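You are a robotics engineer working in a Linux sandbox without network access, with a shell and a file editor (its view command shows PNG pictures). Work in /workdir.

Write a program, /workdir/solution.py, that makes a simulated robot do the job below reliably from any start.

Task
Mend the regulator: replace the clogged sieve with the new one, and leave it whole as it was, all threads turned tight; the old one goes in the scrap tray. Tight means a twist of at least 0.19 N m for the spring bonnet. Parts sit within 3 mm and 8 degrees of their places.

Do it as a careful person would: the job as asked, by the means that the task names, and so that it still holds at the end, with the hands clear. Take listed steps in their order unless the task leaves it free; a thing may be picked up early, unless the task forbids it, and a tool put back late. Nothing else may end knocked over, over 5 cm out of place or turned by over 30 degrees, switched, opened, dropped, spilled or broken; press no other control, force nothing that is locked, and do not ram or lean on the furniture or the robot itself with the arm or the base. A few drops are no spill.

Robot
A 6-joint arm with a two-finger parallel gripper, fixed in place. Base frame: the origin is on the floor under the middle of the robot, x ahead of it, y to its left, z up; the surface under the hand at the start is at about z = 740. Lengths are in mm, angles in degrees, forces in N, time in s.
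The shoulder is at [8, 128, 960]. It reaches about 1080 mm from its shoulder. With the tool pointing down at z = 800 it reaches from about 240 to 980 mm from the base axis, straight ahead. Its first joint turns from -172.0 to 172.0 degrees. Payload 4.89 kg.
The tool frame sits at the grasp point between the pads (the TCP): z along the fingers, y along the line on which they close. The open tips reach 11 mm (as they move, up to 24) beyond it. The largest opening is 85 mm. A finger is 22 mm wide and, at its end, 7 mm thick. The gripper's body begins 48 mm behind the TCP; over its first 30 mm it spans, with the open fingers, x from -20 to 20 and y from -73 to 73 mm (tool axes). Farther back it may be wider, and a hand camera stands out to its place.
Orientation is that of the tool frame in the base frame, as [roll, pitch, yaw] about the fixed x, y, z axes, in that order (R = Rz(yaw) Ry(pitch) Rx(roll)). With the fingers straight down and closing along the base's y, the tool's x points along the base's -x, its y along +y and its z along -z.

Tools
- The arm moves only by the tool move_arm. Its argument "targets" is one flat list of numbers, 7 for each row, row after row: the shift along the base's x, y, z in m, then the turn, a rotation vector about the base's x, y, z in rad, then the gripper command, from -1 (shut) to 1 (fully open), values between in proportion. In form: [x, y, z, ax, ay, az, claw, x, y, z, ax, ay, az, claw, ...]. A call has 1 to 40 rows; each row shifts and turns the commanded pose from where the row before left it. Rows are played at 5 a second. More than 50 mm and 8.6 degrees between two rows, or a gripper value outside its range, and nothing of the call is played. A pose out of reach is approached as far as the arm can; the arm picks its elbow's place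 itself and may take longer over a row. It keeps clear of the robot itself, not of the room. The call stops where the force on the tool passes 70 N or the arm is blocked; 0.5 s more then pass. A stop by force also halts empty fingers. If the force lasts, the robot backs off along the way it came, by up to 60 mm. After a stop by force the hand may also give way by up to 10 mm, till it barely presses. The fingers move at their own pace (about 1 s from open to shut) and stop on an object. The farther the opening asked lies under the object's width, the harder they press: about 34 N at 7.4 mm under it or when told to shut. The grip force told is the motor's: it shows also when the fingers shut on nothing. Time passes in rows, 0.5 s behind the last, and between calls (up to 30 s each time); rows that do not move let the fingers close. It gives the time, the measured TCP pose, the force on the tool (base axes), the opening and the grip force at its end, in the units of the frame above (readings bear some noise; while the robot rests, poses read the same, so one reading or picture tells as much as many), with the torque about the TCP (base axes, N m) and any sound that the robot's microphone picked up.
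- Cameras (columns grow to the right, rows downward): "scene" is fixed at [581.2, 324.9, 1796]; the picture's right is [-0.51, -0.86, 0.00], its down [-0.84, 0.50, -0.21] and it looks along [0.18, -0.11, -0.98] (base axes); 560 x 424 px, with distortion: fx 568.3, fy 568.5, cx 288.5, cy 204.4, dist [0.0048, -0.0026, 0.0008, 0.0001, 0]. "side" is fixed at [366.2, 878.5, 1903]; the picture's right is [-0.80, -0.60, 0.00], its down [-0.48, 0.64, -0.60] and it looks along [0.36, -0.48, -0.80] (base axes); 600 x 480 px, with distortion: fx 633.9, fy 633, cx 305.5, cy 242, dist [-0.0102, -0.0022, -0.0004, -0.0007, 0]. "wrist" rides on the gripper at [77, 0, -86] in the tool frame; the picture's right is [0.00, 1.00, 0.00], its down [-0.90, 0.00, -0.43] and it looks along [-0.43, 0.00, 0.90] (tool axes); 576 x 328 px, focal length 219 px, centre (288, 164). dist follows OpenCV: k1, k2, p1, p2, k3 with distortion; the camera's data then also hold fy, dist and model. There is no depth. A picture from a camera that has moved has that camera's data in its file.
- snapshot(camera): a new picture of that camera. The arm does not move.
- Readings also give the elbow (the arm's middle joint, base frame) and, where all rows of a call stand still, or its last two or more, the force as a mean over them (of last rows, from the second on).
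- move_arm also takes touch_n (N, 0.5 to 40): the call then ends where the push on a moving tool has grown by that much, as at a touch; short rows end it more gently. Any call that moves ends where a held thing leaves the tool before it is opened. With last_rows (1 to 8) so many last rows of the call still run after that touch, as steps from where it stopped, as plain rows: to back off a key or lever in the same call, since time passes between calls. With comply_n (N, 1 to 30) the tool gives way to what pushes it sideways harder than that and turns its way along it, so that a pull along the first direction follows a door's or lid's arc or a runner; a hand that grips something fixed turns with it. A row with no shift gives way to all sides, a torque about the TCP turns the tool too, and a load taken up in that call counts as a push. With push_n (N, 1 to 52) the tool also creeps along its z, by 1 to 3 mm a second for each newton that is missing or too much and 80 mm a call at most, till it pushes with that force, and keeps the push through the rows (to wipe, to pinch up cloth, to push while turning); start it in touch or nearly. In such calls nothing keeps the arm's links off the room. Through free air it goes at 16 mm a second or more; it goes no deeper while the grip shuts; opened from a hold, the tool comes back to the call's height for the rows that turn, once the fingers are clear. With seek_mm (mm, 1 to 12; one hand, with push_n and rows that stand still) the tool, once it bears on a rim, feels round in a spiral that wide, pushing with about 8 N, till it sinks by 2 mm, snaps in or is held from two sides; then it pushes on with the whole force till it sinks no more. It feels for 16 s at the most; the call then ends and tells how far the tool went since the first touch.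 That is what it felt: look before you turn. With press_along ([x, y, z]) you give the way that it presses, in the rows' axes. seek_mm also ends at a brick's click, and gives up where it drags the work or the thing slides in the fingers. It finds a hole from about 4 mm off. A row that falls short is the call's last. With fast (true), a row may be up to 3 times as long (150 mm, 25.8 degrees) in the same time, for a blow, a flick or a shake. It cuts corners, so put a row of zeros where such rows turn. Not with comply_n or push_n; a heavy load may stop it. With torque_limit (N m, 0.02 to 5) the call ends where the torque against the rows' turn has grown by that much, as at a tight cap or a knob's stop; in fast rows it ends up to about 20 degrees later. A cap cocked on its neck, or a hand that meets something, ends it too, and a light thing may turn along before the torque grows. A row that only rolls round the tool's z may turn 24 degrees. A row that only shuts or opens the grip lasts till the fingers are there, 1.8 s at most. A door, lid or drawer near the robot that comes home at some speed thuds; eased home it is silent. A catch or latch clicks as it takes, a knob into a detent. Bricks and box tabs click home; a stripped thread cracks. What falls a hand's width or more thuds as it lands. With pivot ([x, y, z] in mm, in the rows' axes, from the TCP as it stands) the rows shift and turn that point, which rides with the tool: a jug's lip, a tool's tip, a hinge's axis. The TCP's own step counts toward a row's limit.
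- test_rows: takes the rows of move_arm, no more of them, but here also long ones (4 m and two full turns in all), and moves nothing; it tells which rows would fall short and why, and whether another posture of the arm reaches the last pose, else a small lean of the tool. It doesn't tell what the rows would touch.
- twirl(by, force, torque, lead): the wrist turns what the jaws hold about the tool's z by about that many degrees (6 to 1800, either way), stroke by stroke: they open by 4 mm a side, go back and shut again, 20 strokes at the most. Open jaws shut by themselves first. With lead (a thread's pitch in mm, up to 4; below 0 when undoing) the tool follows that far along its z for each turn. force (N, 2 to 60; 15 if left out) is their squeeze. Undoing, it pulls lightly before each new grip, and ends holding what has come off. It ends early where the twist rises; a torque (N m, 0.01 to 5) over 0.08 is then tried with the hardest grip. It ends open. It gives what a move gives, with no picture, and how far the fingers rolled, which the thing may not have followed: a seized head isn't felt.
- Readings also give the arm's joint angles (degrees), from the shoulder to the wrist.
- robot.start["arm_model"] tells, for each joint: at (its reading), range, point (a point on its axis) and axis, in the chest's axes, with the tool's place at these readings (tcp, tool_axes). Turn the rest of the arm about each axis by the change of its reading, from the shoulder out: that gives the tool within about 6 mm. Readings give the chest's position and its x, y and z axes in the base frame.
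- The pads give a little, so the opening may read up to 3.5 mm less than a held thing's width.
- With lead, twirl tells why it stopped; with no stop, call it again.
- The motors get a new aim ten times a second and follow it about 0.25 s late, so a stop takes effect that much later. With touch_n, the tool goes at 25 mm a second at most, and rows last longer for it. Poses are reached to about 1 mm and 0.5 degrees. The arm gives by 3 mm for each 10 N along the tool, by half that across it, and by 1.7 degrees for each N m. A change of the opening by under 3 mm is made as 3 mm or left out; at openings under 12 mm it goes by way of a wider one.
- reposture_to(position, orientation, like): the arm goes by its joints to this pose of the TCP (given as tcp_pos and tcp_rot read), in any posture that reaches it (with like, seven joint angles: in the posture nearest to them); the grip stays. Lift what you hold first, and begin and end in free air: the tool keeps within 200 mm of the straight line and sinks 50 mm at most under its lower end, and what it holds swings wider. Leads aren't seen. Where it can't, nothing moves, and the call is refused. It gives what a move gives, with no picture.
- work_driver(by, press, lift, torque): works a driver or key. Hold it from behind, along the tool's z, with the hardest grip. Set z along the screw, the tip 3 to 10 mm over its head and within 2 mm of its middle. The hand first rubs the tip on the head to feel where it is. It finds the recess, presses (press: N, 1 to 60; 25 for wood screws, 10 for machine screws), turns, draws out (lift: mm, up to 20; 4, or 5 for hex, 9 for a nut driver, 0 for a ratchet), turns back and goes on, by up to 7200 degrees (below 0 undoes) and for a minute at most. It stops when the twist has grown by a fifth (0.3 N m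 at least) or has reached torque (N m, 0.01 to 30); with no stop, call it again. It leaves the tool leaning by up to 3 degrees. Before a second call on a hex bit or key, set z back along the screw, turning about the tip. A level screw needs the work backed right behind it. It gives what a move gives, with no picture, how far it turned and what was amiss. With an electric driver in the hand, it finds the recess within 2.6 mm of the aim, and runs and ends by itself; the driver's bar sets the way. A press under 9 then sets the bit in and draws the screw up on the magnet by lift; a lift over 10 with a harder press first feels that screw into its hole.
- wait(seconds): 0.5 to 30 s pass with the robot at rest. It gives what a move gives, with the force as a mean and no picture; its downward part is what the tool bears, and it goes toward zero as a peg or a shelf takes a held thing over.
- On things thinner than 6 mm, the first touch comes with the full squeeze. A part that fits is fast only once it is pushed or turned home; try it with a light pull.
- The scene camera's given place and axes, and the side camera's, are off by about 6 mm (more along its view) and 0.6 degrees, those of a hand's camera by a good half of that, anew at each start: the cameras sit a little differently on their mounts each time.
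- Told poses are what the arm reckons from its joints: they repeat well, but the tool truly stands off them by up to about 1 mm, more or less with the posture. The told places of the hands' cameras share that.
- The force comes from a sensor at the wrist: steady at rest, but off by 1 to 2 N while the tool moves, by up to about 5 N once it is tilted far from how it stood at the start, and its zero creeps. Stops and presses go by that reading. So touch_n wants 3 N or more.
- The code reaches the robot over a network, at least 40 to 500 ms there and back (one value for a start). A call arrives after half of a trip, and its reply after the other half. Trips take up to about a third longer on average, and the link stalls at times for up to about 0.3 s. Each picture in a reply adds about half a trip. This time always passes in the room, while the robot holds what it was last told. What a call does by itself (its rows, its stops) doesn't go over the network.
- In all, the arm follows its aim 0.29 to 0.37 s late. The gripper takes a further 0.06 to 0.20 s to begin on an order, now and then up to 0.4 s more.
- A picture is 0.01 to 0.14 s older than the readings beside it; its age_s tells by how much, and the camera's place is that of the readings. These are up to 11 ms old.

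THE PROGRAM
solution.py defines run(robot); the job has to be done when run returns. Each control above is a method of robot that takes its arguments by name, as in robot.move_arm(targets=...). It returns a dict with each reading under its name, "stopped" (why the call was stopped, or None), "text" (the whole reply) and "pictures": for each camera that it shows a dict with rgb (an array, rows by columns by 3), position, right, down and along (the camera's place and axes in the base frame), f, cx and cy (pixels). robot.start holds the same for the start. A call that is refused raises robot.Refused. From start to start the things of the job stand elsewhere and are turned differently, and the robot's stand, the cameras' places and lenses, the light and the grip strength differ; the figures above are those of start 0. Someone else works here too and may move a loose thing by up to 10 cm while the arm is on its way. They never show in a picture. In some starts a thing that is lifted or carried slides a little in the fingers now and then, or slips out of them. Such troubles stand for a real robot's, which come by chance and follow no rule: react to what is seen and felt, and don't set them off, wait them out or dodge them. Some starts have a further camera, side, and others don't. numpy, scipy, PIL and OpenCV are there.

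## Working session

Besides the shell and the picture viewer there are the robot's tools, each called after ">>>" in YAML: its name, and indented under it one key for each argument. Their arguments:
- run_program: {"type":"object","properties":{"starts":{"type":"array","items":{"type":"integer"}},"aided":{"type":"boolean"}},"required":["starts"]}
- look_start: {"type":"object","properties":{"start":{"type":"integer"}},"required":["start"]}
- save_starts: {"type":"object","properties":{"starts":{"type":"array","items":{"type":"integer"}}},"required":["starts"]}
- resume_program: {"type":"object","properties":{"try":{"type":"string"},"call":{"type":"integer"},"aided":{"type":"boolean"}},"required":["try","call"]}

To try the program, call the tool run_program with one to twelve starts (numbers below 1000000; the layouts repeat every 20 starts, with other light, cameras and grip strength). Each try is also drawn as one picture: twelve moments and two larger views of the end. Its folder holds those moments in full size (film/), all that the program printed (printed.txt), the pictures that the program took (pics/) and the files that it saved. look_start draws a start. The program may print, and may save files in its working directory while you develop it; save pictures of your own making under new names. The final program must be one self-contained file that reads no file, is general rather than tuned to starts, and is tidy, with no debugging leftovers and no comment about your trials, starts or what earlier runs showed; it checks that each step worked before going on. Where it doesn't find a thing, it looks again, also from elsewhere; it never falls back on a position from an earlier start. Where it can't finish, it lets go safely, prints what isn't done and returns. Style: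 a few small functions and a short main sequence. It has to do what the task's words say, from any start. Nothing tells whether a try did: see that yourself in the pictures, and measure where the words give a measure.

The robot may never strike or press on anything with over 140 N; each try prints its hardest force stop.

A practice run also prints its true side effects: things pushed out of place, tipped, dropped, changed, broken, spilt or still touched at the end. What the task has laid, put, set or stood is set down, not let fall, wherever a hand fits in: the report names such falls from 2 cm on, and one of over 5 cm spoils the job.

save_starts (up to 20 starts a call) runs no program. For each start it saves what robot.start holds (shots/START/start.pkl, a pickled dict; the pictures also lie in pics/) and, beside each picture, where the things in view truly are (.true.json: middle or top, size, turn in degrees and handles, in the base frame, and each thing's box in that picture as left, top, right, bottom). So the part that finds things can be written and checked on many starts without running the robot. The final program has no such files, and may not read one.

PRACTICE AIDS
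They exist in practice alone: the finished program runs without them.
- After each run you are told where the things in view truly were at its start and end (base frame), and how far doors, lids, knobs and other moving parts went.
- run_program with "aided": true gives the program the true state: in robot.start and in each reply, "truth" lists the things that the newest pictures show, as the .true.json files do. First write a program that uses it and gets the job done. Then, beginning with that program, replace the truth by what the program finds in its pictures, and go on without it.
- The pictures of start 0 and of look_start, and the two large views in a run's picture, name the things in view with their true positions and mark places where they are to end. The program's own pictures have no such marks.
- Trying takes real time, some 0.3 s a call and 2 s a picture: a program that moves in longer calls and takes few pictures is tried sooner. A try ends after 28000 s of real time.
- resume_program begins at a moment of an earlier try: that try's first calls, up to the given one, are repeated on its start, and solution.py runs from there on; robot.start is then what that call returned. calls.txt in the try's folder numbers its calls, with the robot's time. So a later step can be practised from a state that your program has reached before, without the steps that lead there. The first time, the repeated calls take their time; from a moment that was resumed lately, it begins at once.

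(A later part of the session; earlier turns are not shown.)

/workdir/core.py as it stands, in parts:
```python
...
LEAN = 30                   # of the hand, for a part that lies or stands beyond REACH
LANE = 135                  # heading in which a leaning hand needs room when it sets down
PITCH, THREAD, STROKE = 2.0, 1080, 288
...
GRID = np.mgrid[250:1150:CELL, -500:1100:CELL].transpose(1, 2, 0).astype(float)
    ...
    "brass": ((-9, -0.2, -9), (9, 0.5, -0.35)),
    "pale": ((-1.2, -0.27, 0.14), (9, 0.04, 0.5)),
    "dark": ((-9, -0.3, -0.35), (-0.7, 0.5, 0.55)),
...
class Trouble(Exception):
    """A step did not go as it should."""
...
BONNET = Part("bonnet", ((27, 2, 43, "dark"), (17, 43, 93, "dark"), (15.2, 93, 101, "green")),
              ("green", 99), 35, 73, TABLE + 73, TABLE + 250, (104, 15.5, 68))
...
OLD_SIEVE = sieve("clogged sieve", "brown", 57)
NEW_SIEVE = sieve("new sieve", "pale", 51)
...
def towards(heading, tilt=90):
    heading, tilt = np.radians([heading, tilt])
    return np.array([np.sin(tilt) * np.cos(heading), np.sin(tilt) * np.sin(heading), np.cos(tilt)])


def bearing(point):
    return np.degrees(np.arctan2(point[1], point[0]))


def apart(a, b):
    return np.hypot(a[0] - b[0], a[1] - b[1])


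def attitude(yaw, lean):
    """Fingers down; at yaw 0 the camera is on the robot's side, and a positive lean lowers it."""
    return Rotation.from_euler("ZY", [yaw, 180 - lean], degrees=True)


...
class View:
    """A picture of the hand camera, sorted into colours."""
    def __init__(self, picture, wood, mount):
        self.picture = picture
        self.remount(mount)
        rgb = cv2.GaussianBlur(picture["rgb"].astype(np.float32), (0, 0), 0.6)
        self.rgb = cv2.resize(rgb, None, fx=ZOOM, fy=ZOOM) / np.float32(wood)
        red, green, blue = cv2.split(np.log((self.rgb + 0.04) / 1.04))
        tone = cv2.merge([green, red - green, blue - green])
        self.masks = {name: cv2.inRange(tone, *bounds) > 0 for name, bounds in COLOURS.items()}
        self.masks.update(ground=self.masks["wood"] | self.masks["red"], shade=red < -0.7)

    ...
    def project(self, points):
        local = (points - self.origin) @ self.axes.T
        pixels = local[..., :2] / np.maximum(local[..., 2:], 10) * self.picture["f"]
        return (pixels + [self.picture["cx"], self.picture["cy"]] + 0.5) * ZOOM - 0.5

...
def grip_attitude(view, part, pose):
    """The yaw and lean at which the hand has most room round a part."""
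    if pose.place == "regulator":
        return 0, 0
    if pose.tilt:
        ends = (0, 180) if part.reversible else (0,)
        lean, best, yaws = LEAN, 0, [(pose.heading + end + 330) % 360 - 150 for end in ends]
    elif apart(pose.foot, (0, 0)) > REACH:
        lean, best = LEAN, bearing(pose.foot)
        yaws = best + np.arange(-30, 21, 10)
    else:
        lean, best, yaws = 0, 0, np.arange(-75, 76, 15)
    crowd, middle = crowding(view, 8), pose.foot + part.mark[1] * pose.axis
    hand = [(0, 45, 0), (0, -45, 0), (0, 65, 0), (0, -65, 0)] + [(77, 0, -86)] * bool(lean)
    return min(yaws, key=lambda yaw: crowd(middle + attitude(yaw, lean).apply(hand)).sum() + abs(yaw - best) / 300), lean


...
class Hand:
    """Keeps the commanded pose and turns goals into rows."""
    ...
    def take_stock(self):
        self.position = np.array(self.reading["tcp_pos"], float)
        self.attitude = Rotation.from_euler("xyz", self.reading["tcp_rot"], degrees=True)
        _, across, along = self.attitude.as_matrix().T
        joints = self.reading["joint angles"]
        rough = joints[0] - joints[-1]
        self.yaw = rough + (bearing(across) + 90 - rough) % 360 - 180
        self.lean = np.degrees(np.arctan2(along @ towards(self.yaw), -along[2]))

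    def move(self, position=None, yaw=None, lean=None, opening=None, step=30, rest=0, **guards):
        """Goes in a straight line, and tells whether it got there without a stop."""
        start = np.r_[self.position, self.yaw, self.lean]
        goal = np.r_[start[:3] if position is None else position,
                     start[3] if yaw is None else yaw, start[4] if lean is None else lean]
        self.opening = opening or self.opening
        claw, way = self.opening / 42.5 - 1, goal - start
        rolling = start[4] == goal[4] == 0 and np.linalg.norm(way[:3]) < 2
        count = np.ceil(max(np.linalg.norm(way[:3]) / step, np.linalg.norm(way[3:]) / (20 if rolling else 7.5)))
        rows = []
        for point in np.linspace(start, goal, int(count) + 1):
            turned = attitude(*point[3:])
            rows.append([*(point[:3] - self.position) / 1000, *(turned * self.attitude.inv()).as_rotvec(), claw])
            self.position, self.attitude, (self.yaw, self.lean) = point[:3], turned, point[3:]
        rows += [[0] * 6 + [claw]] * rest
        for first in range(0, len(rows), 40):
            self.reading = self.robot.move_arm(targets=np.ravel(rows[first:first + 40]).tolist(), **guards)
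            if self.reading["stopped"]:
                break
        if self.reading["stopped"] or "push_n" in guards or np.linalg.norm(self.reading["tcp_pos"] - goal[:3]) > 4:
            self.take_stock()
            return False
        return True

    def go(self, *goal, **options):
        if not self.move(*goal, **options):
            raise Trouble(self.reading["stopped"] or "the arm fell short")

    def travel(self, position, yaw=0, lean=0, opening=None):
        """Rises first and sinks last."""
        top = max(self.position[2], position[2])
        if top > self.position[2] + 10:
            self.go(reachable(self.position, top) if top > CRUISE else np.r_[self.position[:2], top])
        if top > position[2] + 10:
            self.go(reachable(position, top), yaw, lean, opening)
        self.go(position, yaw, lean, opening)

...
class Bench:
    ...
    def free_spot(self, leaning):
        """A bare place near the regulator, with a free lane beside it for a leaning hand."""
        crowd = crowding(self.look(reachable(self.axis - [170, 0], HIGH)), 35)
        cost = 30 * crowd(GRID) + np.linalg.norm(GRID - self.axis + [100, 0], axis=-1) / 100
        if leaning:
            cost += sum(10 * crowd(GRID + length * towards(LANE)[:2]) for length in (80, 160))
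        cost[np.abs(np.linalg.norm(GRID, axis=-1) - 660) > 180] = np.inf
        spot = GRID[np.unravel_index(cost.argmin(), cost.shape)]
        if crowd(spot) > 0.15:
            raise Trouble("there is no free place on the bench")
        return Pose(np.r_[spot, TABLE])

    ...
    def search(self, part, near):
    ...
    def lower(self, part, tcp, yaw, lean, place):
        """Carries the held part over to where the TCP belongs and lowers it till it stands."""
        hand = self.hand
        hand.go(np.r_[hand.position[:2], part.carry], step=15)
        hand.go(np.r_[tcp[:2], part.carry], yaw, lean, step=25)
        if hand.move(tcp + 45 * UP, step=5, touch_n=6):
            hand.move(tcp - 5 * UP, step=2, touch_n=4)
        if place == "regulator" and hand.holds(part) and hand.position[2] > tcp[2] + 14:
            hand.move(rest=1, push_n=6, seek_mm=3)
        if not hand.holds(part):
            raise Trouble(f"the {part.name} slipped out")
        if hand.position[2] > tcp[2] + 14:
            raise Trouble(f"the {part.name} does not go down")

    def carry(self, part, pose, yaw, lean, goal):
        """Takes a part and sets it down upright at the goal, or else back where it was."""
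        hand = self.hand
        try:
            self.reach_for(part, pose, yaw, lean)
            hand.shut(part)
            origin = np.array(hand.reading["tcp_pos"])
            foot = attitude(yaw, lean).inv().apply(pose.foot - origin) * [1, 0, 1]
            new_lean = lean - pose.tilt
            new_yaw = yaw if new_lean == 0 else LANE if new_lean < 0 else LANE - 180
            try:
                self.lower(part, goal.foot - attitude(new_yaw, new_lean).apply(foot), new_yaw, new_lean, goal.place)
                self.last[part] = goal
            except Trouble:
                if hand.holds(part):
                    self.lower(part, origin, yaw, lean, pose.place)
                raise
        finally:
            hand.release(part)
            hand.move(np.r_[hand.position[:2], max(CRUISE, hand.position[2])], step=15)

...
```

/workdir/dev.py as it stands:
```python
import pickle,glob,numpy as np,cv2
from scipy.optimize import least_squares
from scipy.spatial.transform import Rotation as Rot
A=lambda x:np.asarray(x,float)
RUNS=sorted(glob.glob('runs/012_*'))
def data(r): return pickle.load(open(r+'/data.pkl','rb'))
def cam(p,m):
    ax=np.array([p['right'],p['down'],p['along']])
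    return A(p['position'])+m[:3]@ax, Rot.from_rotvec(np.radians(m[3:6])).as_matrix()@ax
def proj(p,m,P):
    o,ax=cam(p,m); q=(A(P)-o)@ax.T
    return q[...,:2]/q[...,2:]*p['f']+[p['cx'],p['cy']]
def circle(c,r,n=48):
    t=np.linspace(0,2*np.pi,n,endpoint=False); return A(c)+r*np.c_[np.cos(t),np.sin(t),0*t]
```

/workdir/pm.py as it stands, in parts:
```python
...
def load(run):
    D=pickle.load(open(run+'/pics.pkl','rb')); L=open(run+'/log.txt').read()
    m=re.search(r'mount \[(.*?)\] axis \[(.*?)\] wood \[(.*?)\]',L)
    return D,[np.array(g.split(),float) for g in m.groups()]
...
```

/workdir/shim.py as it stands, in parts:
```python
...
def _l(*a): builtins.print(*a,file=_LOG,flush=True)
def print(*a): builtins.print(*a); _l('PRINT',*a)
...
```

```bash
cd /workdir && sed -n '/^ 448.5 #222/,$p' runs/015_start47/log.txt | cut -c1-190 | sed -n 3,20p; python3 pm.py v/a.png "valve cartridge" 1.6 runs/015_start45:24,25,29 runs/015_start52:24,25,29 runs/015_start58:24,25,30 runs/015_start50:24,25,22;  grep -h 'measure_reg' runs/015*/log.txt | sed 's/.*mount//'
```

```text
      mv 451.8 ok [583.7, 183.9, 959.9] d [ 0.1  0.  -0.1] y0 l0.0 w 85.0 g 0.0 F [-0.5, 0.0, 0.0] T 0.03 j7 5.3  
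 451.8 #225 confirm bonnet <bench [532.6 279.9 779.5] t104 h271> 960.00 -> <bench [532.3 280.6 779.5] t104 h270> L 0.98 pic 57 ERR [-1.7 51.6 52.5] tilt 104
 451.8 #225 search bonnet [533.5 355.5 740. ] -> <bench [532.3 280.6 779.5] t104 h270> L 0.98 pic 57 ERR [-1.7 51.6 52.5] tilt 104
      mv 453.9 ok [583.0, 184.1, 1100.0] d [-0.6  0.2  0. ] y0 l0.0 w 85.0 g 0.1 F [-0.3, -0.6, -0.1] T 0.0 j7 5.3  
      mv 455.7 ok [559.0, 290.1, 1099.7] d [-0.3  0.4 -0.3] y0 l0.0 w 85.0 g 0.0 F [-0.3, -0.4, -0.2] T 0.01 j7 16.7  
 455.7 #228 free_spot True -> <bench [594. 360. 740.] t0 h0> 
      mv 460.0 ok [532.0, 211.7, 1100.1] d [-0.3  0.5  0.1] y90 l30.0 w 55.3 g 0.0 F [0.4, 1.4, -0.9] T -0.01 j7 -96.3  
      mv 461.9 ok [531.7, 211.5, 959.6] d [-0.6  0.3 -0.4] y90 l30.0 w 55.3 g 0.2 F [0.0, 1.5, -1.8] T -0.02 j7 -96.2  
      mv 470.6 ok [531.8, 211.7, 768.4] d [-0.5  0.5 -0.6] y90 l30.0 w 55.3 g 0.1 F [0.7, 1.6, -1.3] T 0.03 j7 -96.2 {'touch_n': 8} 
 470.6 #232 reach_for bonnet <bench [532.3 280.6 779.5] t104 h270> 90.00 30 -> None L 0.94 shift [ 0.5 -1.7]
      mv 473.0 ok [531.7, 211.6, 768.5] d [-0.6  0.4 -0.5] y90 l30.0 w 34.6 g 42.9 F [0.7, 1.6, -0.9] T 0.03 j7 -96.1  
      mv 476.9 ok [531.7, 211.7, 988.7] d [-0.6  0.5 -1.3] y90 l30.0 w 34.6 g 42.9 F [0.2, 2.1, -2.8] T 0.0 j7 -96.2  
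      mv 481.1 NO [585.8, 355.1, 989.6] d [0. 0. 0.] y132 l-67.1 w 34.6 g 42.6 F [0.5, -0.4, 1.7] T 0.08 j7 -89.3  
 481.1 #235 lower bonnet [589.7 364.3 809.6] 135 -74 bench TROUBLE the arm fell short
      mv 482.2 ok [585.8, 355.1, 989.4] d [ 0.   0.  -0.6] y132 l-67.1 w 34.6 g 42.6 F [0.7, -0.5, 1.9] T 0.08 j7 -89.2  
      mv 486.1 ok [532.0, 211.2, 990.0] d [ 0.3 -0.4  0. ] y90 l30.0 w 34.6 g 42.8 F [0.4, 1.2, -2.5] T 0.02 j7 -96.1  
      mv 494.3 ok [532.0, 211.2, 813.7] d [ 0.3 -0.4  0.2] y90 l30.0 w 34.3 g 43.0 F [0.8, 1.8, -2.0] T 0.04 j7 -96.0 {'touch_n': 6} 
      mv 500.1 NO [532.1, 211.5, 768.6] d [0. 0. 0.] y90 l29.8 w 34.3 g 43.1 F [0.1, 1.3, -0.8] T -0.01 j7 -96.0 {'touch_n': 4} stopped in row 26: the force on the tool changed by as much as
 [-0.05 -1.66  5.57 -0.17 -0.06  0.14] axis [779.59 289.92] wood [193. 163. 123.]
 [-5.21  1.27 -2.23  0.22 -0.16  0.09] axis [680.65 289.02] wood [193. 155. 108.]
 [-2.52  1.02 -2.1   0.   -0.16 -0.13] axis [729.69 389.18] wood [187. 153. 102.]
 [-0.02  1.39  4.12 -0.05 -0.52  0.27] axis [729.66 390.69] wood [193. 163. 120.]
 [ 1.95  6.37 -4.14  0.33 -0.15  0.19] axis [679.55 289.68] wood [185. 145.  96.]
 [-2.42  1.41 -0.85 -0.06  0.03  0.11] axis [729.3  289.66] wood [174. 139.  89.]
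 [-2.19 -0.4   1.24  0.09 -0.5   0.04] axis [780.22 340.44] wood [204. 161.  99.]
 [ 2.66  4.16 -3.85  0.07 -0.22  0.17] axis [680.59 389.48] wood [163. 129.  85.]
 [-2.58  4.24  1.39  0.4  -0.09  0.2 ] axis [680.58 489.9 ] wood [192. 147.  92.]
 [ 1.21  3.03 -2.36  0.06 -0.02  0.44] axis [679.11 590.29] wood [195. 158. 115.]
 [ 2.54  2.81 -1.19  0.16 -0.09 -0.35] axis [680.28 441.04] wood [191. 152. 103.]
 [-2.65  0.7  -2.57 -0.36 -0.06 -0.07] axis [680.26 189.26] wood [210. 172. 118.]
```

View /workdir/v/a.png

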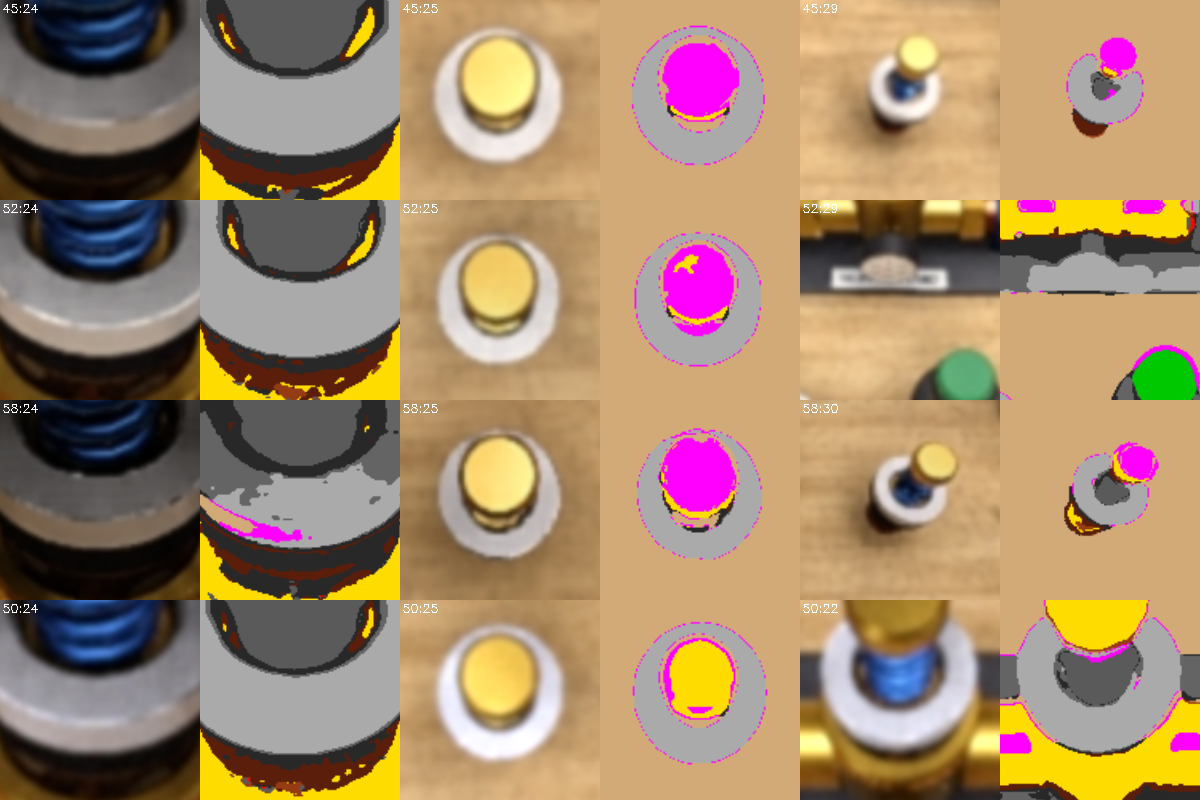

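```bash
cd /workdir && cat > t12.py <<'EOF'
from ev import *
for r in sorted(glob.glob('runs/015*')):
    D,(m,axis,wood)=load(r); o=[]
    for i,d in enumerate(D):
        T=[t for t in d['truth'] if t['name']=='spring plate']
        if T and apart(T[0]['centre'],d['pic']['position'])<40 and T[0]['centre'][2]<850:
            v=View(d['pic'],wood,m); c=v.project(np.r_[T[0]['centre'][:2],837]).astype(int)
            t=np.log((v.rgb[c[1]-6:c[1]+7,c[0]-6:c[0]+7].reshape(-1,3)+.04)/1.04)
            o.append([np.median(t[:,1]),np.median(t[:,0]-t[:,1]),np.percentile(t[:,2]-t[:,1],90)])
    print(r[-2:],np.round(o[:3],2).tolist())
EOF
python3 t12.py; grep '  mv' runs/015_start58/log.txt | sed -n '66,100p' | cut -c7-95
```

```text
40 [[0.17000000178813934, -0.009999999776482582, -0.4300000071525574], [0.07999999821186066, -0.009999999776482582, -0.41999998688697815]]
43 [[0.07999999821186066, 0.0, -0.5099999904632568], [0.029999999329447746, -0.0, -0.47999998927116394]]
44 [[0.14000000059604645, -0.019999999552965164, -0.4399999976158142], [0.20999999344348907, -0.009999999776482582, -0.4399999976158142]]
45 [[0.33000001311302185, -0.09000000357627869, -0.2199999988079071], [0.41999998688697815, -0.1899999976158142, -0.029999999329447746], [0.4000000059604645, -0.1899999976158142, -0.019999999552965164]]
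46 [[0.0, 0.0, -0.4699999988079071], [0.05000000074505806, 0.0, -0.4699999988079071]]
47 [[0.07999999821186066, 0.009999999776482582, -0.5400000214576721], [0.12999999523162842, 0.009999999776482582, -0.5400000214576721]]
48 [[0.09000000357627869, -0.019999999552965164, -0.47999998927116394], [0.10000000149011612, -0.019999999552965164, -0.46000000834465027]]
49 [[0.07999999821186066, -0.009999999776482582, -0.5], [0.15000000596046448, -0.019999999552965164, -0.49000000953674316]]
50 [[0.23999999463558197, -0.029999999329447746, -0.44999998807907104], [0.20000000298023224, -0.029999999329447746, -0.44999998807907104]]
52 [[0.1899999976158142, -0.03999999910593033, -0.28999999165534973], [0.38999998569488525, -0.1899999976158142, -0.10999999940395355], [0.30000001192092896, -0.18000000715255737, -0.12999999523162842]]
55 [[-0.05999999865889549, 0.009999999776482582, -0.5699999928474426], [0.05999999865889549, 0.019999999552965164, -0.5400000214576721]]
58 [[0.2800000011920929, -0.10000000149011612, -0.20000000298023224], [0.3799999952316284, -0.1899999976158142, 0.10999999940395355], [0.3499999940395355, -0.1899999976158142, 0.07000000029802322]]
mv 188.4 ok [539.6, 189.1, 960.0] d [-0.5  0.   0. ] y-0 l0.1 w 55.1 g 0.0 F [-0.5, 1.3, 
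mv 190.9 ok [588.0, 188.0, 959.1] d [ 0.   0.  -0.9] y0 l0.0 w 85.3 g 0.1 F [-0.1, 1.3, -
mv 194.8 ok [679.5, 188.9, 959.4] d [-0.8 -0.4 -0.6] y70 l0.0 w 85.3 g 0.2 F [-0.7, 1.3, 
mv 196.2 ok [679.2, 189.1, 944.5] d [-1.1 -0.2 -0.5] y70 l0.0 w 85.3 g 0.0 F [0.1, 1.1, -
mv 198.9 ok [679.3, 189.0, 944.6] d [-1.  -0.3 -0.4] y0 l0.0 w 85.3 g 0.1 F [-0.6, 1.0, -
mv 202.0 ok [679.4, 189.0, 1099.2] d [-0.9 -0.3 -0.8] y0 l0.0 w 85.3 g 0.1 F [-0.2, 0.7, 
mv 204.5 ok [509.7, 188.8, 1098.9] d [-0.6 -0.5 -1.1] y0 l0.0 w 85.3 g 0.0 F [0.5, 0.9, -
mv 207.9 ok [679.6, 188.7, 1099.2] d [-0.2 -0.7 -0.8] y0 l0.0 w 61.2 g 0.0 F [-0.3, 0.3, 
mv 210.2 ok [679.1, 188.6, 959.2] d [-0.7 -0.8 -0.8] y0 l0.0 w 61.2 g 0.1 F [0.1, 0.8, -0
mv 215.8 ok [679.6, 189.2, 849.4] d [-0.2 -0.2 -1.6] y0 l0.0 w 61.2 g 0.1 F [-0.1, 0.8, -
mv 218.8 ok [679.6, 189.2, 849.0] d [-0.2 -0.2 -2. ] y0 l0.0 w 40.9 g 31.7 F [-0.4, 0.8, 
mv 221.2 ok [679.4, 189.2, 928.6] d [-0.4 -0.2 -1.4] y0 l0.0 w 40.9 g 31.5 F [-0.4, 1.1, 
mv 224.1 ok [533.7, 71.2, 928.7] d [-0.1 -0.8 -1.3] y0 l0.0 w 40.9 g 31.9 F [-0.2, 1.0, -
mv 229.3 ok [534.3, 71.8, 832.7] d [ 0.5 -0.2 -1.3] y0 l0.0 w 40.9 g 31.1 F [-0.5, 1.1, -
mv 235.2 NO [533.9, 71.3, 789.0] d [0. 0. 0.] y0 l-0.3 w 40.9 g 31.4 F [0.4, 1.3, 0.4] T 
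mv 236.6 ok [533.9, 71.2, 789.0] d [ 0.  -0.1  0. ] y0 l-0.3 w 60.9 g 0.0 F [0.5, 1.4, 0.
mv 240.3 ok [533.7, 71.2, 959.3] d [-0.2 -0.1 -0.7] y0 l-0.3 w 60.9 g 0.2 F [0.2, 1.4, -0
mv 242.3 ok [584.5, 72.1, 959.2] d [ 0.5  0.1 -0.8] y0 l0.0 w 84.7 g 0.0 F [0.5, 0.8, -0.
mv 246.5 ok [680.2, 188.5, 959.9] d [-0.1 -0.8 -0.1] y70 l0.0 w 84.7 g 0.1 F [0.4, 1.2, -
mv 247.9 ok [680.1, 188.5, 945.0] d [-0.2 -0.8  0. ] y70 l0.0 w 84.7 g 0.0 F [-0.7, 0.5, 
mv 250.6 ok [679.9, 188.5, 945.1] d [-0.4 -0.8  0.1] y0 l0.0 w 84.7 g 0.0 F [-0.1, 1.4, -
mv 253.8 ok [679.8, 188.8, 1098.9] d [-0.5 -0.5 -1.1] y0 l0.0 w 84.7 g 0.0 F [-0.1, 0.9, 
mv 256.4 ok [534.0, 71.6, 1099.4] d [ 0.  -0.4 -0.6] y0 l0.0 w 84.7 g 0.0 F [-0.5, 0.8, -
mv 259.2 ok [519.4, -1.1, 1099.4] d [-0.6 -1.1 -0.6] y0 l0.0 w 84.7 g 0.0 F [-0.7, 1.1, -
mv 262.9 ok [470.7, 220.0, 1099.5] d [-0.6  0.2 -0.5] y0 l0.0 w 84.7 g 0.1 F [-0.4, 0.9, 
mv 267.6 ok [759.7, -0.2, 1099.0] d [-0.3 -0.2 -1. ] y0 l0.0 w 84.7 g 0.1 F [-0.3, 0.6, -
mv 271.9 ok [688.4, 321.5, 1099.3] d [-0.4  0.3 -0.7] y0 l0.0 w 84.7 g 0.0 F [-0.4, 1.2, 
mv 276.0 ok [581.8, 70.7, 1099.2] d [-1.5 -0.8 -0.8] y0 l0.0 w 84.7 g 0.0 F [-0.4, 1.2, 0
mv 280.3 ok [469.3, -220.8, 1099.4] d [-2.  -1.  -0.6] y0 l0.0 w 84.7 g 0.1 F [-0.4, 1.0,
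mv 284.6 ok [582.2, 70.2, 1099.6] d [-1.8 -0.8 -0.4] y0 l0.0 w 84.7 g 0.1 F [-0.7, 0.8, -
mv 289.5 ok [333.0, 397.5, 1099.3] d [-1.2 -0.8 -0.7] y0 l0.0 w 84.7 g 0.2 F [-0.1, 0.7, 
mv 294.4 ok [582.0, 69.4, 1099.5] d [-1.2 -1.6 -0.5] y0 l0.0 w 84.7 g 0.1 F [-0.1, 0.6, -
mv 299.3 ok [687.0, -322.5, 1099.7] d [-1.8 -1.3 -0.3] y0 l0.0 w 84.7 g 0.0 F [0.0, 1.4, 
mv 304.1 ok [581.8, 72.8, 1099.8] d [-1.7 -0.2 -0.2] y0 l0.0 w 84.7 g 0.0 F [-0.9, 1.6, -
mv 309.8 ok [486.2, 581.7, 1098.9] d [-2.3 -0.5 -1.1] y0 l0.0 w 84.7 g 0.1 F [0.5, 0.9, -
```

```bash
cd /workdir && for s in 40 43 44 45 46 47 48 49 50 52 55 58; do python3 - $s <<'EOF'
import sys,re,numpy as np
L=[l for l in open(f'/workdir/runs/015_start{sys.argv[1]}/log.txt') if ' ok ' in l]
d=np.array([re.search(r' d \[(.*?)\]',l).group(1).split() for l in L],float)
print(sys.argv[1],len(d),'mean',d.mean(0).round(1),'max',np.abs(d).max(0))
EOF
done; sed -n '228,240p' runs/015_start47/calls.txt | cut -c1-250
```

```text
40 179 mean [0.3 0.3 0.1] max [1.6 1.7 2.1]
43 172 mean [-0.2  0.1 -0. ] max [1.3 1.6 2.1]
44 169 mean [ 0.2 -0.  -0.1] max [1.5 1.3 1.2]
45 114 mean [-0.9  0.5 -0.4] max [2.4 3.4 1.4]
46 164 mean [ 0.2 -0.  -0.2] max [1.6 1.2 2.1]
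47 226 mean [ 0.  -0.1 -0.3] max [1.7 1.3 2. ]
48 178 mean [-0.  -0.3  0.2] max [1.7 1.4 2. ]
49 167 mean [ 0.3 -0.1  0.1] max [1.9 1.4 2.2]
50 180 mean [ 0.4  0.2 -0.1] max [2.2 2.9 1.9]
52 110 mean [ 0.1 -0.2 -0. ] max [3.1 1.1 1.9]
55 178 mean [-0.2  0.1  0.1] max [1.3 1.1 1.5]
58 106 mean [-0.2  0.2 -0.6] max [3.3 1.6 2. ]
228 455.8 s snapshot
229 460.0 s move_arm
230 461.9 s move_arm
231 470.6 s move_arm
232 470.8 s snapshot
233 473.0 s move_arm
234 476.9 s move_arm
235 481.1 s move_arm
236 482.2 s move_arm
237 486.1 s move_arm
238 494.3 s move_arm
239 500.1 s move_arm
240 501.2 s move_arm
```

```bash
cd /workdir && python3 - <<'EOF'
s=open('core.py').read()
def rep(a,b):
    global s
    assert a in s,a
    s=s.replace(a,b)
rep('''    "pale": ((-1.2, -0.27, 0.14), (9, 0.04, 0.5)),''','''    "glint": ((0.15, -0.33, -9), (9, -0.03, 0.14)),
    "pale": ((-1.5, -0.33, 0.14), (9, 0.04, 0.6)),''')
rep('''        self.masks.update(ground=self.masks["wood"] | self.masks["red"], shade=red < -0.7)''','''        self.masks["brass"] |= self.masks["glint"]
        self.masks.update(ground=self.masks["wood"] | self.masks["red"], shade=red < -0.7)''')
rep('''        if self.reading["stopped"] or "push_n" in guards or np.linalg.norm(self.reading["tcp_pos"] - goal[:3]) > 4:
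            self.take_stock()
            return False
        return True
''','''        self.position = np.array(self.reading["tcp_pos"], float)
        if self.reading["stopped"] or np.linalg.norm(self.position - goal[:3]) > 4:
            self.take_stock()
            return False
        return True
''')
rep('''        """Rises first and sinks last."""
''','''        """Rises first and sinks last."""
        self.take_stock()
''')
open('core.py','w').write(s)
EOF
cat core.py > solution.py; cat >> solution.py <<'EOF'

def run(robot):
    h=Hand(robot); print(h.position,h.yaw,h.lean,robot.start['joint angles'])
    def test(*goals):
        p,y,l=h.position,h.yaw,h.lean; R=h.attitude; rows=[]; cur=np.r_[p,y,l]
        for g in goals:
            for q in np.linspace(cur,g,13)[1:]:
                T=attitude(*q[3:]); rows+=[*(q[:3]-p)/1000,*(T*R.inv()).as_rotvec(),-0.4]; p,R=q[:3],T
            cur=np.array(g,float)
        return robot.test_rows(targets=[float(x) for x in rows])
    r=test([589.7,364.3,990,135,-74],[589.7,364.3,809,135,-74]); print({k:v for k,v in r.items() if k!='pictures'})
    for y in (60,90,110,150,180,210,240,270):
        print(y,test([589.7,364.3,990,y,-74],[589.7,364.3,809,y,-74])['text'][:330])
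    h.opening=26
    h.move([589.7,364.3,990],135,-74,step=25); print(h.reading['text'])
    robot.snapshot(camera='side')
EOF
```

```text
(no output)
```

>>> resume_program:
  try: "runs/015_start47"
  call: 234
  aided: true

```text
start 47: the program ran to its end; ended at 482 s after 11 calls; force stops 0; side effects: pr bonnet is still touched; picture: runs/016_start47/film.png
truly, at the start (base frame, mm): new sieve middle [766.0, 602.0, 762.0], turned -114.0 degrees; spring bonnet middle [730.0, 290.0, 865.0], turned -90.0 degrees; scrap top [700.0, 10.0, 744.0], turned -90.0 degrees
truly, at the end (base frame, mm): new sieve middle [731.0, 290.0, 814.0], turned 175.0 degrees; valve cartridge middle [731.0, 290.0, 830.0], turned -90.0 degrees; slip ring middle [731.0, 290.0, 849.0], turned -90.0 degrees; valve spring middle [731.0, 290.0, 868.0], turned -90.0 degrees; spring plate middle [731.0, 290.0, 888.0], turned -90.0 degrees; spring bonnet middle [588.0, 350.0, 973.0], turned -48.0 degrees; clogged sieve middle [701.0, 11.0, 766.0], turned -90.0 degrees; scrap top [700.0, 10.0, 744.0], turned -90.0 degrees; scrap tray middle [700.0, 10.0, 755.0], turned -90.0 degrees
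dy; short by 11.0 mm and 8.0 degrees; no clear posture reaches the last pose from here; it does with the tool turned by [3.0, -3.0, 14.0] degrees about the base axes)", 'would fall short': "row 12, 13, 14, 15, 16, 17, 18, 19, 20, 21, 22, 23, 24 (row 12: the arm would meet the robot's body; short by 11.0 mm and 8.0 degrees; no clear posture reaches the last pose from here; it does with the tool turned by [3.0, -3.0, 14.0] degrees about the base axes)", 'truth': [{'name': 'new sieve', 'centre': [731.0, 290.0, 814.0], 'size': [35.0, 35.0, 45.0], 'yaw': 175.0, 'tilt': 0, 'foot_top_z': [792.0, 837.0]}, {'name': 'spring bonnet', 'centre': [532.0, 229.0, 986.0], 'size': [57.0, 57.0, 104.0], 'yaw': 89.0, 'tilt': 103, 'foot_top_z': [947.0, 1026.0]}, {'name': 'scrap', 'top': [700.0, 10.0, 744.0], 'size': [124.0, 94.0], 'yaw': -90.0}, {'name': 'scrap tray', 'centre': [700.0, 10.0, 755.0], 'size': [130.0, 100.0, 30.0], 'yaw': -90.0, 'tilt': 0, 'foot_top_z': [740.0, 770.0]}]}
60 would fall short: row 12, 13, 14, 15, 16, 17, 18, 19, 20 (row 12: joint 3 at its end (1 is at the shoulder); short by 10.0 mm and 5.0 degrees; another posture of the arm reaches the last pose)
90 every row is in reach
110 every row is in reach
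150 every row is in reach
180 every row is in reach
210 would fall short: row 11, 12, 13, 14, 15, 16, 17, 18, 19, 20, 21, 22, 23, 24 (row 11: joint 6 at its end (1 is at the shoulder); short by 5.0 mm and 6.0 degrees; another posture of the arm reaches the last pose)
240 would fall short: row 9, 10, 11, 12, 13, 14, 15, 16, 17, 18, 19, 20, 21, 22, 23, 24 (row 9: joint 6 at its end (1 is at the shoulder); short by 6.0 mm and 9.0 degrees; another posture of the arm reaches the last pose)
270 would fall short: row 8, 9, 10, 11, 12, 13, 14, 15, 16, 17, 18, 19, 20, 21, 22, 23, 24 (row 8: joint 6 at its end (1 is at the shoulder); short by 13.0 mm and 19.0 degrees; another posture of the arm reaches the last pose)
time_s: 481.9
tcp_pos: [585.1, 353.0, 990.8]
tcp_rot: [-179.9, -67.0, -48.0]
contact_force: [0.9, -0.7, 2.1]
wrist_torque: [0.33, 0.33, 0.08]
gripper_width: 34.6
grip_force: 42.9
joint angles: [42.0, 30.6, 0.0, 97.3, 128.3, 157.0, -90.4]
elbow: [215.9, 150.3, 1326.2]
out of reach, approached as far as the arm can: row 17 (row 17: the arm would meet the robot's body; short by 10.0 mm and 7.0 degrees)
joints allow a turn about the tool's z of: [130.0, 0.0]
chest position: [-0.1, 0.1, 960.0]
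chest axes: [[1.0, 0.0, 0.0], [0.0, 1.0, 0.0], [0.0, 0.0, 1.0]]
```

```bash
cd /workdir && cat core.py > solution.py; cat >> solution.py <<'EOF'

def run(robot):
    h=Hand(robot)
    def test(*goals):
        p,y,l=h.position,h.yaw,h.lean; R=h.attitude; rows=[]; cur=np.r_[p,y,l]
        for g in goals:
            for q in np.linspace(cur,g,9)[1:]:
                T=attitude(*q[3:]); rows+=[*(q[:3]-p)/1000,*(T*R.inv()).as_rotvec(),-0.4]; p,R=q[:3],T
            cur=np.array(g,float)
        t=robot.test_rows(targets=[float(x) for x in rows])['text']
        return '.' if 'every row is in' in t else 'B' if 'body' in t else t.split('joint ')[1][0] if 'joint ' in t else '?'
    for lean,top,z in((-74,990,809),(-60,930,769)):
      print('lean',lean,'columns: bearing -10 10 30 50 70; groups: r 480 560 640 720 800')
      for off in (60,70,80,90,100):
        o=''
        for r in (480,560,640,720,800):
            for b in (-10,10,30,50,70):
                x,y,_=r*towards(b); o+=test([x,y,top,b+off,0],[x,y,top,b+off,lean],[x,y,z,b+off,lean])
            o+=' '
        print(off,o)
    print('pick, yaw - bearing from -180 to 180 by 20')
    for r in (400,500,600,700,800,900):
        for b in (0,45):
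            x,y,_=r*towards(b); print(r,b,''.join(test([x,y,960,b+d,30],[x,y,769,b+d,30],[x,y,990,b+d,30]) for d in range(-180,181,20)))
EOF
```

```text
(no output)
```

>>> resume_program:
  try: "runs/015_start47"
  call: 228

```text
start 47: the program ran to its end; ended at 502 s after 478 calls; force stops 0; side effects: none; picture: runs/017_start47/film.png
truly, at the start (base frame, mm): new sieve middle [766.0, 602.0, 762.0], turned -114.0 degrees; spring bonnet middle [730.0, 290.0, 865.0], turned -90.0 degrees; scrap top [700.0, 10.0, 744.0], turned -90.0 degrees
truly, at the end (base frame, mm): new sieve middle [731.0, 290.0, 814.0], turned 175.0 degrees; valve cartridge middle [731.0, 290.0, 830.0], turned -90.0 degrees; slip ring middle [731.0, 290.0, 849.0], turned -90.0 degrees; valve spring middle [731.0, 290.0, 868.0], turned -90.0 degrees; spring plate middle [731.0, 290.0, 888.0], turned -90.0 degrees; spring bonnet middle [534.0, 229.0, 767.0], turned 90.0 degrees; clogged sieve middle [701.0, 11.0, 766.0], turned -90.0 degrees; scrap top [700.0, 10.0, 744.0], turned -90.0 degrees
lean -74 columns: bearing -10 10 30 50 70; groups: r 480 560 640 720 800
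60 ..... ..... ..... ..... 33333 
70 ..... ..... ..... ..... ...33 
80 ..... ..... ..... ..... ..... 
90 ..... ..... ..... ..... B.... 
100 BBB.. BBBBB BBBBB BBBBB BBBBB 
lean -60 columns: bearing -10 10 30 50 70; groups: r 480 560 640 720 800
60 ..... ..... ..... ..... ...33 
70 ..... ..... ..... ..... ..... 
80 ..... ..... ..... ..... ..... 
90 ..... ..... ..... ..... ..... 
100 B.... B.... BB... BBB.. BBBB. 
pick, yaw - bearing from -180 to 180 by 20
400 0 .......BBBBB.....66
400 45 ......BBBBBB.....66
500 0 .................66
500 45 ..................6
600 0 ..................6
600 45 ..................6
700 0 ..................6
700 45 ..................6
800 0 ..................6
800 45 33...............36
900 0 3333...........3333
900 45 33333..........3333
```

```bash
cd /workdir && python3 - <<'EOF'
s=open('core.py').read()
def rep(a,b):
    global s
    assert a in s,a
    s=s.replace(a,b)
rep('''LANE = 135                  # heading in which a leaning hand needs room when it sets down''','''LANE = 80                   # a leaning hand sets down with its wrist this far round from the place's bearing''')
rep('''        lean, best, yaws = LEAN, 0, [(pose.heading + end + 330) % 360 - 150 for end in ends]
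''','''        lean, best = LEAN, bearing(pose.foot)
        yaws = [best + np.clip((pose.heading + end - best + 15) % 360 - 195, -182, 150) for end in ends]
''')
rep('''        if leaning:
            cost += sum(10 * crowd(GRID + length * towards(LANE)[:2]) for length in (80, 160))
        cost[np.abs(np.linalg.norm(GRID, axis=-1) - 660) > 180] = np.inf
''','''        radius = np.linalg.norm(GRID, axis=-1)
        if leaning:
            lane = GRID @ [towards(LANE)[:2], towards(LANE + 90)[:2]] / radius[..., None]
            cost += sum(10 * crowd(GRID + length * lane) for length in (80, 160, 240))
        cost[(radius < 480) | (radius > 780)] = np.inf
''')
rep('''        hand.go(np.r_[tcp[:2], part.carry], yaw, lean, step=25)
''','''        hand.go(np.r_[tcp[:2], part.carry], yaw, max(lean, 0), step=25)
        if lean < 0:
            hand.go(lean=lean)
''')
rep('''new_yaw = yaw if new_lean == 0 else LANE if new_lean < 0 else LANE - 180''','''new_yaw = bearing(goal.foot) + LANE - 180 * (new_lean > 0) if lean else yaw''')
open('core.py','w').write(s)
EOF
cat > drop.py <<'EOF'


# ======== practice harness: lets parts fall once
_rng=[None]; _dropped=set(); _lower=Bench.lower
def _droplower(self,part,tcp,yaw,lean,place):
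    if _rng[0] is None: _rng[0]=np.random.default_rng(int(abs(self.mount[0])*1e4))
    g=_rng[0]; h=self.hand
    if part in DROP and part not in _dropped and lean==0 and (part is not BONNET or place=='regulator'):
        _dropped.add(part); h.go(np.r_[h.position[:2],part.carry],step=15)
        xy=(h.position+(tcp-h.position)*(g.uniform(.35,.6) if part is OLD_SIEVE else g.uniform(0,.2)))[:2]
        h.go(np.r_[xy,part.carry],step=25)
        h.go(np.r_[xy,g.uniform(870,910)],yaw+g.uniform(-60,60),g.uniform(-20,20),step=25); h.move(opening=85,rest=2); _l('DROPPED',part.name); raise Trouble('practice drop')
    return _lower(self,part,tcp,yaw,lean,place)
Bench.lower=_droplower
DROP=(OLD_SIEVE,NEW_SIEVE,BONNET)
EOF
cat core.py shim.py drop.py > solution.py; cat > sm.sh <<'EOF'
# short log: sm.sh run [from-pattern]
grep -v '  mv' $1/log.txt | grep -v ' stroke ' | sed -n "/${2:-.}/,\$p" | sed 's/<bench //g; s/ t0 h0//g; s/  */ /g' | cut -c1-${3:-150}
EOF
chmod +x sm.sh
```

```text
(no output)
```

>>> run_program:
  starts: [45,52,58,43,44,46]
  aided: true

```text
start 45: the program ran to its end; ended at 489 s after 217 calls; force stops 0; side effects: pr old was dropped, not set down; picture: runs/018_start45/film.png
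truly, at the start (base frame, mm): new sieve middle [712.0, 624.0, 762.0], turned 141.0 degrees; spring bonnet middle [730.0, 390.0, 865.0], turned -90.0 degrees; scrap top [700.0, 110.0, 744.0], turned -90.0 degrees
truly, at the end (base frame, mm): new sieve middle [712.0, 624.0, 762.0], turned 141.0 degrees; slip ring middle [591.0, 400.0, 789.0], turned -90.0 degrees; spring plate middle [591.0, 400.0, 828.0], turned -89.0 degrees; spring bonnet middle [668.0, 271.0, 766.0], turned -162.0 degrees; clogged sieve middle [728.0, 232.0, 762.0], turned -116.0 degrees; scrap top [700.0, 110.0, 744.0], turned -90.0 degrees; regulator leaflet middle [971.0, 370.0, 873.0], turned -73.0 degrees; scrap tray middle [700.0, 110.0, 755.0], turned -90.0 degrees
Trying again: practice drop
Stopped: the clogged sieve is not to be seen. Not done: scrap the clogged sieve, put in the new sieve, put back the valve, put on the bonnet, screw the bonnet tight, see that the clogged sieve is in the tray.

start 52: the program ran to its end; ended at 468 s after 209 calls; force stops 0; side effects: pr old was dropped, not set down; picture: runs/018_start52/film.png
truly, at the start (base frame, mm): new sieve middle [527.0, 650.0, 762.0], turned 115.0 degrees; spring bonnet middle [680.0, 590.0, 865.0], turned -90.0 degrees; scrap top [650.0, 310.0, 744.0], turned -90.0 degrees
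truly, at the end (base frame, mm): new sieve middle [527.0, 650.0, 762.0], turned 115.0 degrees; valve cartridge middle [443.0, 604.0, 770.0], turned -90.0 degrees; slip ring middle [443.0, 604.0, 789.0], turned -90.0 degrees; valve spring middle [443.0, 604.0, 808.0], turned -90.0 degrees; spring plate middle [443.0, 605.0, 828.0], turned -90.0 degrees; spring bonnet middle [536.0, 547.0, 792.0], turned -89.0 degrees; clogged sieve middle [661.0, 422.0, 758.0], turned -179.0 degrees; scrap top [650.0, 310.0, 744.0], turned -90.0 degrees; scrap tray middle [650.0, 310.0, 755.0], turned -90.0 degrees; regulator leaflet middle [986.0, 552.0, 873.0], turned -70.0 degrees
Trying again: practice drop
Trying again: the clogged sieve is no longer where it was
Trying again: the clogged sieve is no longer where it was
Trying again: the clogged sieve is no longer where it was
Trying again: the clogged sieve is no longer where it was
Trying again: the clogged sieve is no longer where it was
Trying again: the clogged sieve is no longer where it was
Stopped: the clogged sieve would not go to the tray. Not done: scrap the clogged sieve, put in the new sieve, put back the valve, put on the bonnet, screw the bonnet tight, see that the clogged sieve is in the tray.

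start 58: the program ran to its end; ended at 556 s after 219 calls; force stops 0; side effects: none; picture: runs/018_start58/film.png
truly, at the start (base frame, mm): new sieve middle [751.0, 296.0, 762.0], turned 139.0 degrees; spring bonnet middle [680.0, 190.0, 865.0], turned -90.0 degrees; scrap top [650.0, -90.0, 744.0], turned -90.0 degrees; scrap tray middle [650.0, -90.0, 755.0], turned -90.0 degrees
truly, at the end (base frame, mm): new sieve middle [751.0, 296.0, 762.0], turned 139.0 degrees; valve cartridge middle [535.0, 304.0, 770.0], turned -90.0 degrees; slip ring middle [535.0, 304.0, 789.0], turned -90.0 degrees; valve spring middle [535.0, 304.0, 808.0], turned -90.0 degrees; spring plate middle [535.0, 303.0, 828.0], turned -89.0 degrees; spring bonnet middle [538.0, 188.0, 792.0], turned -104.0 degrees; clogged sieve middle [294.0, 78.0, 758.0], turned -5.0 degrees; scrap top [650.0, -91.0, 744.0], turned -90.0 degrees; scrap tray middle [650.0, -91.0, 755.0], turned -90.0 degrees
Trying again: practice drop
Trying again: the clogged sieve is no longer where it was
Trying again: the clogged sieve is no longer where it was
Trying again: the clogged sieve is no longer where it was
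Trying again: the clogged sieve is no longer where it was
Trying again: the clogged sieve is no longer where it was
Trying again: the clogged sieve is no longer where it was
Stopped: the clogged sieve would not go to the tray. Not done: scrap the clogged sieve, put in the new sieve, put back the valve, put on the bonnet, screw the bonnet tight, see that the clogged sieve is in the tray.

start 43: the program ran to its end; ended at 440 s after 209 calls; force stops 0; side effects: none; picture: runs/018_start43/film.png
truly, at the start (base frame, mm): new sieve middle [539.0, 440.0, 762.0], turned -80.0 degrees; spring bonnet middle [680.0, 290.0, 865.0], turned -90.0 degrees; scrap top [650.0, 10.0, 744.0], turned -90.0 degrees; scrap tray middle [650.0, 10.0, 755.0], turned -90.0 degrees
truly, at the end (base frame, mm): new sieve middle [539.0, 440.0, 762.0], turned -80.0 degrees; valve cartridge middle [538.0, 172.0, 770.0], turned -90.0 degrees; slip ring middle [538.0, 172.0, 789.0], turned -90.0 degrees; spring plate middle [538.0, 172.0, 828.0], turned -89.0 degrees; spring bonnet middle [539.0, 288.0, 792.0], turned -99.0 degrees; clogged sieve middle [892.0, 90.0, 758.0], turned -106.0 degrees; scrap top [650.0, 10.0, 744.0], turned -90.0 degrees; regulator leaflet middle [920.0, 374.0, 873.0], turned -102.0 degrees; scrap tray middle [650.0, 10.0, 755.0], turned -90.0 degrees; yellow parts bin middle [970.0, -190.0, 770.0], turned -90.0 degrees
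Trying again: practice drop
Trying again: the clogged sieve is no longer where it was
Trying again: the clogged sieve is no longer where it was
Trying again: the clogged sieve is no longer where it was
Trying again: the clogged sieve is no longer where it was
Trying again: the clogged sieve is no longer where it was
Trying again: the clogged sieve is no longer where it was
Stopped: the clogged sieve would not go to the tray. Not done: scrap the clogged sieve, put in the new sieve, put back the valve, put on the bonnet, screw the bonnet tight, see that the clogged sieve is in the tray.

start 44: the program ran to its end; ended at 747 s after 334 calls; force stops 0; side effects: none; picture: runs/018_start44/film.png
truly, at the start (base frame, mm): new sieve middle [688.0, 526.0, 762.0], turned -65.0 degrees; spring bonnet middle [730.0, 390.0, 865.0], turned -90.0 degrees; scrap top [700.0, 110.0, 744.0], turned -90.0 degrees
truly, at the end (base frame, mm): 
Trying again: practice drop
Trying again: practice drop
Trying again: practice drop
The regulator is mended.

start 46: the program ran to its end; ended at 772 s after 323 calls; force stops 0; side effects: none; picture: runs/018_start46/film.png
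truly, at the start (base frame, mm): new sieve middle [483.0, 246.0, 762.0], turned -130.0 degrees; spring bonnet middle [680.0, 290.0, 865.0], turned -90.0 degrees; scrap top [650.0, 10.0, 744.0], turned -90.0 degrees; scrap tray middle [650.0, 10.0, 755.0], turned -90.0 degrees
truly, at the end (base frame, mm): new sieve middle [399.0, 72.0, 758.0], turned 151.0 degrees; valve cartridge middle [555.0, 164.0, 770.0], turned -90.0 degrees; slip ring middle [555.0, 164.0, 789.0], turned -90.0 degrees; valve spring middle [555.0, 164.0, 808.0], turned -90.0 degrees; spring plate middle [555.0, 164.0, 828.0], turned -90.0 degrees; spring bonnet middle [549.0, 335.0, 792.0], turned -102.0 degrees; clogged sieve middle [649.0, 11.0, 766.0], turned -98.0 degrees; scrap top [650.0, 10.0, 744.0], turned -90.0 degrees; scrap tray middle [650.0, 10.0, 755.0], turned -90.0 degrees
Trying again: practice drop
Trying again: practice drop
Trying again: the new sieve does not go down
Trying again: the new sieve does not go down
Trying again: the new sieve does not go down
Trying again: the new sieve does not go down
Trying again: the new sieve does not go down
Trying again: the new sieve does not go down
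Stopped: the new sieve would not go to the regulator. Not done: put in the new sieve, put back the valve, put on the bonnet, screw the bonnet tight, see that the clogged sieve is in the tray.
```

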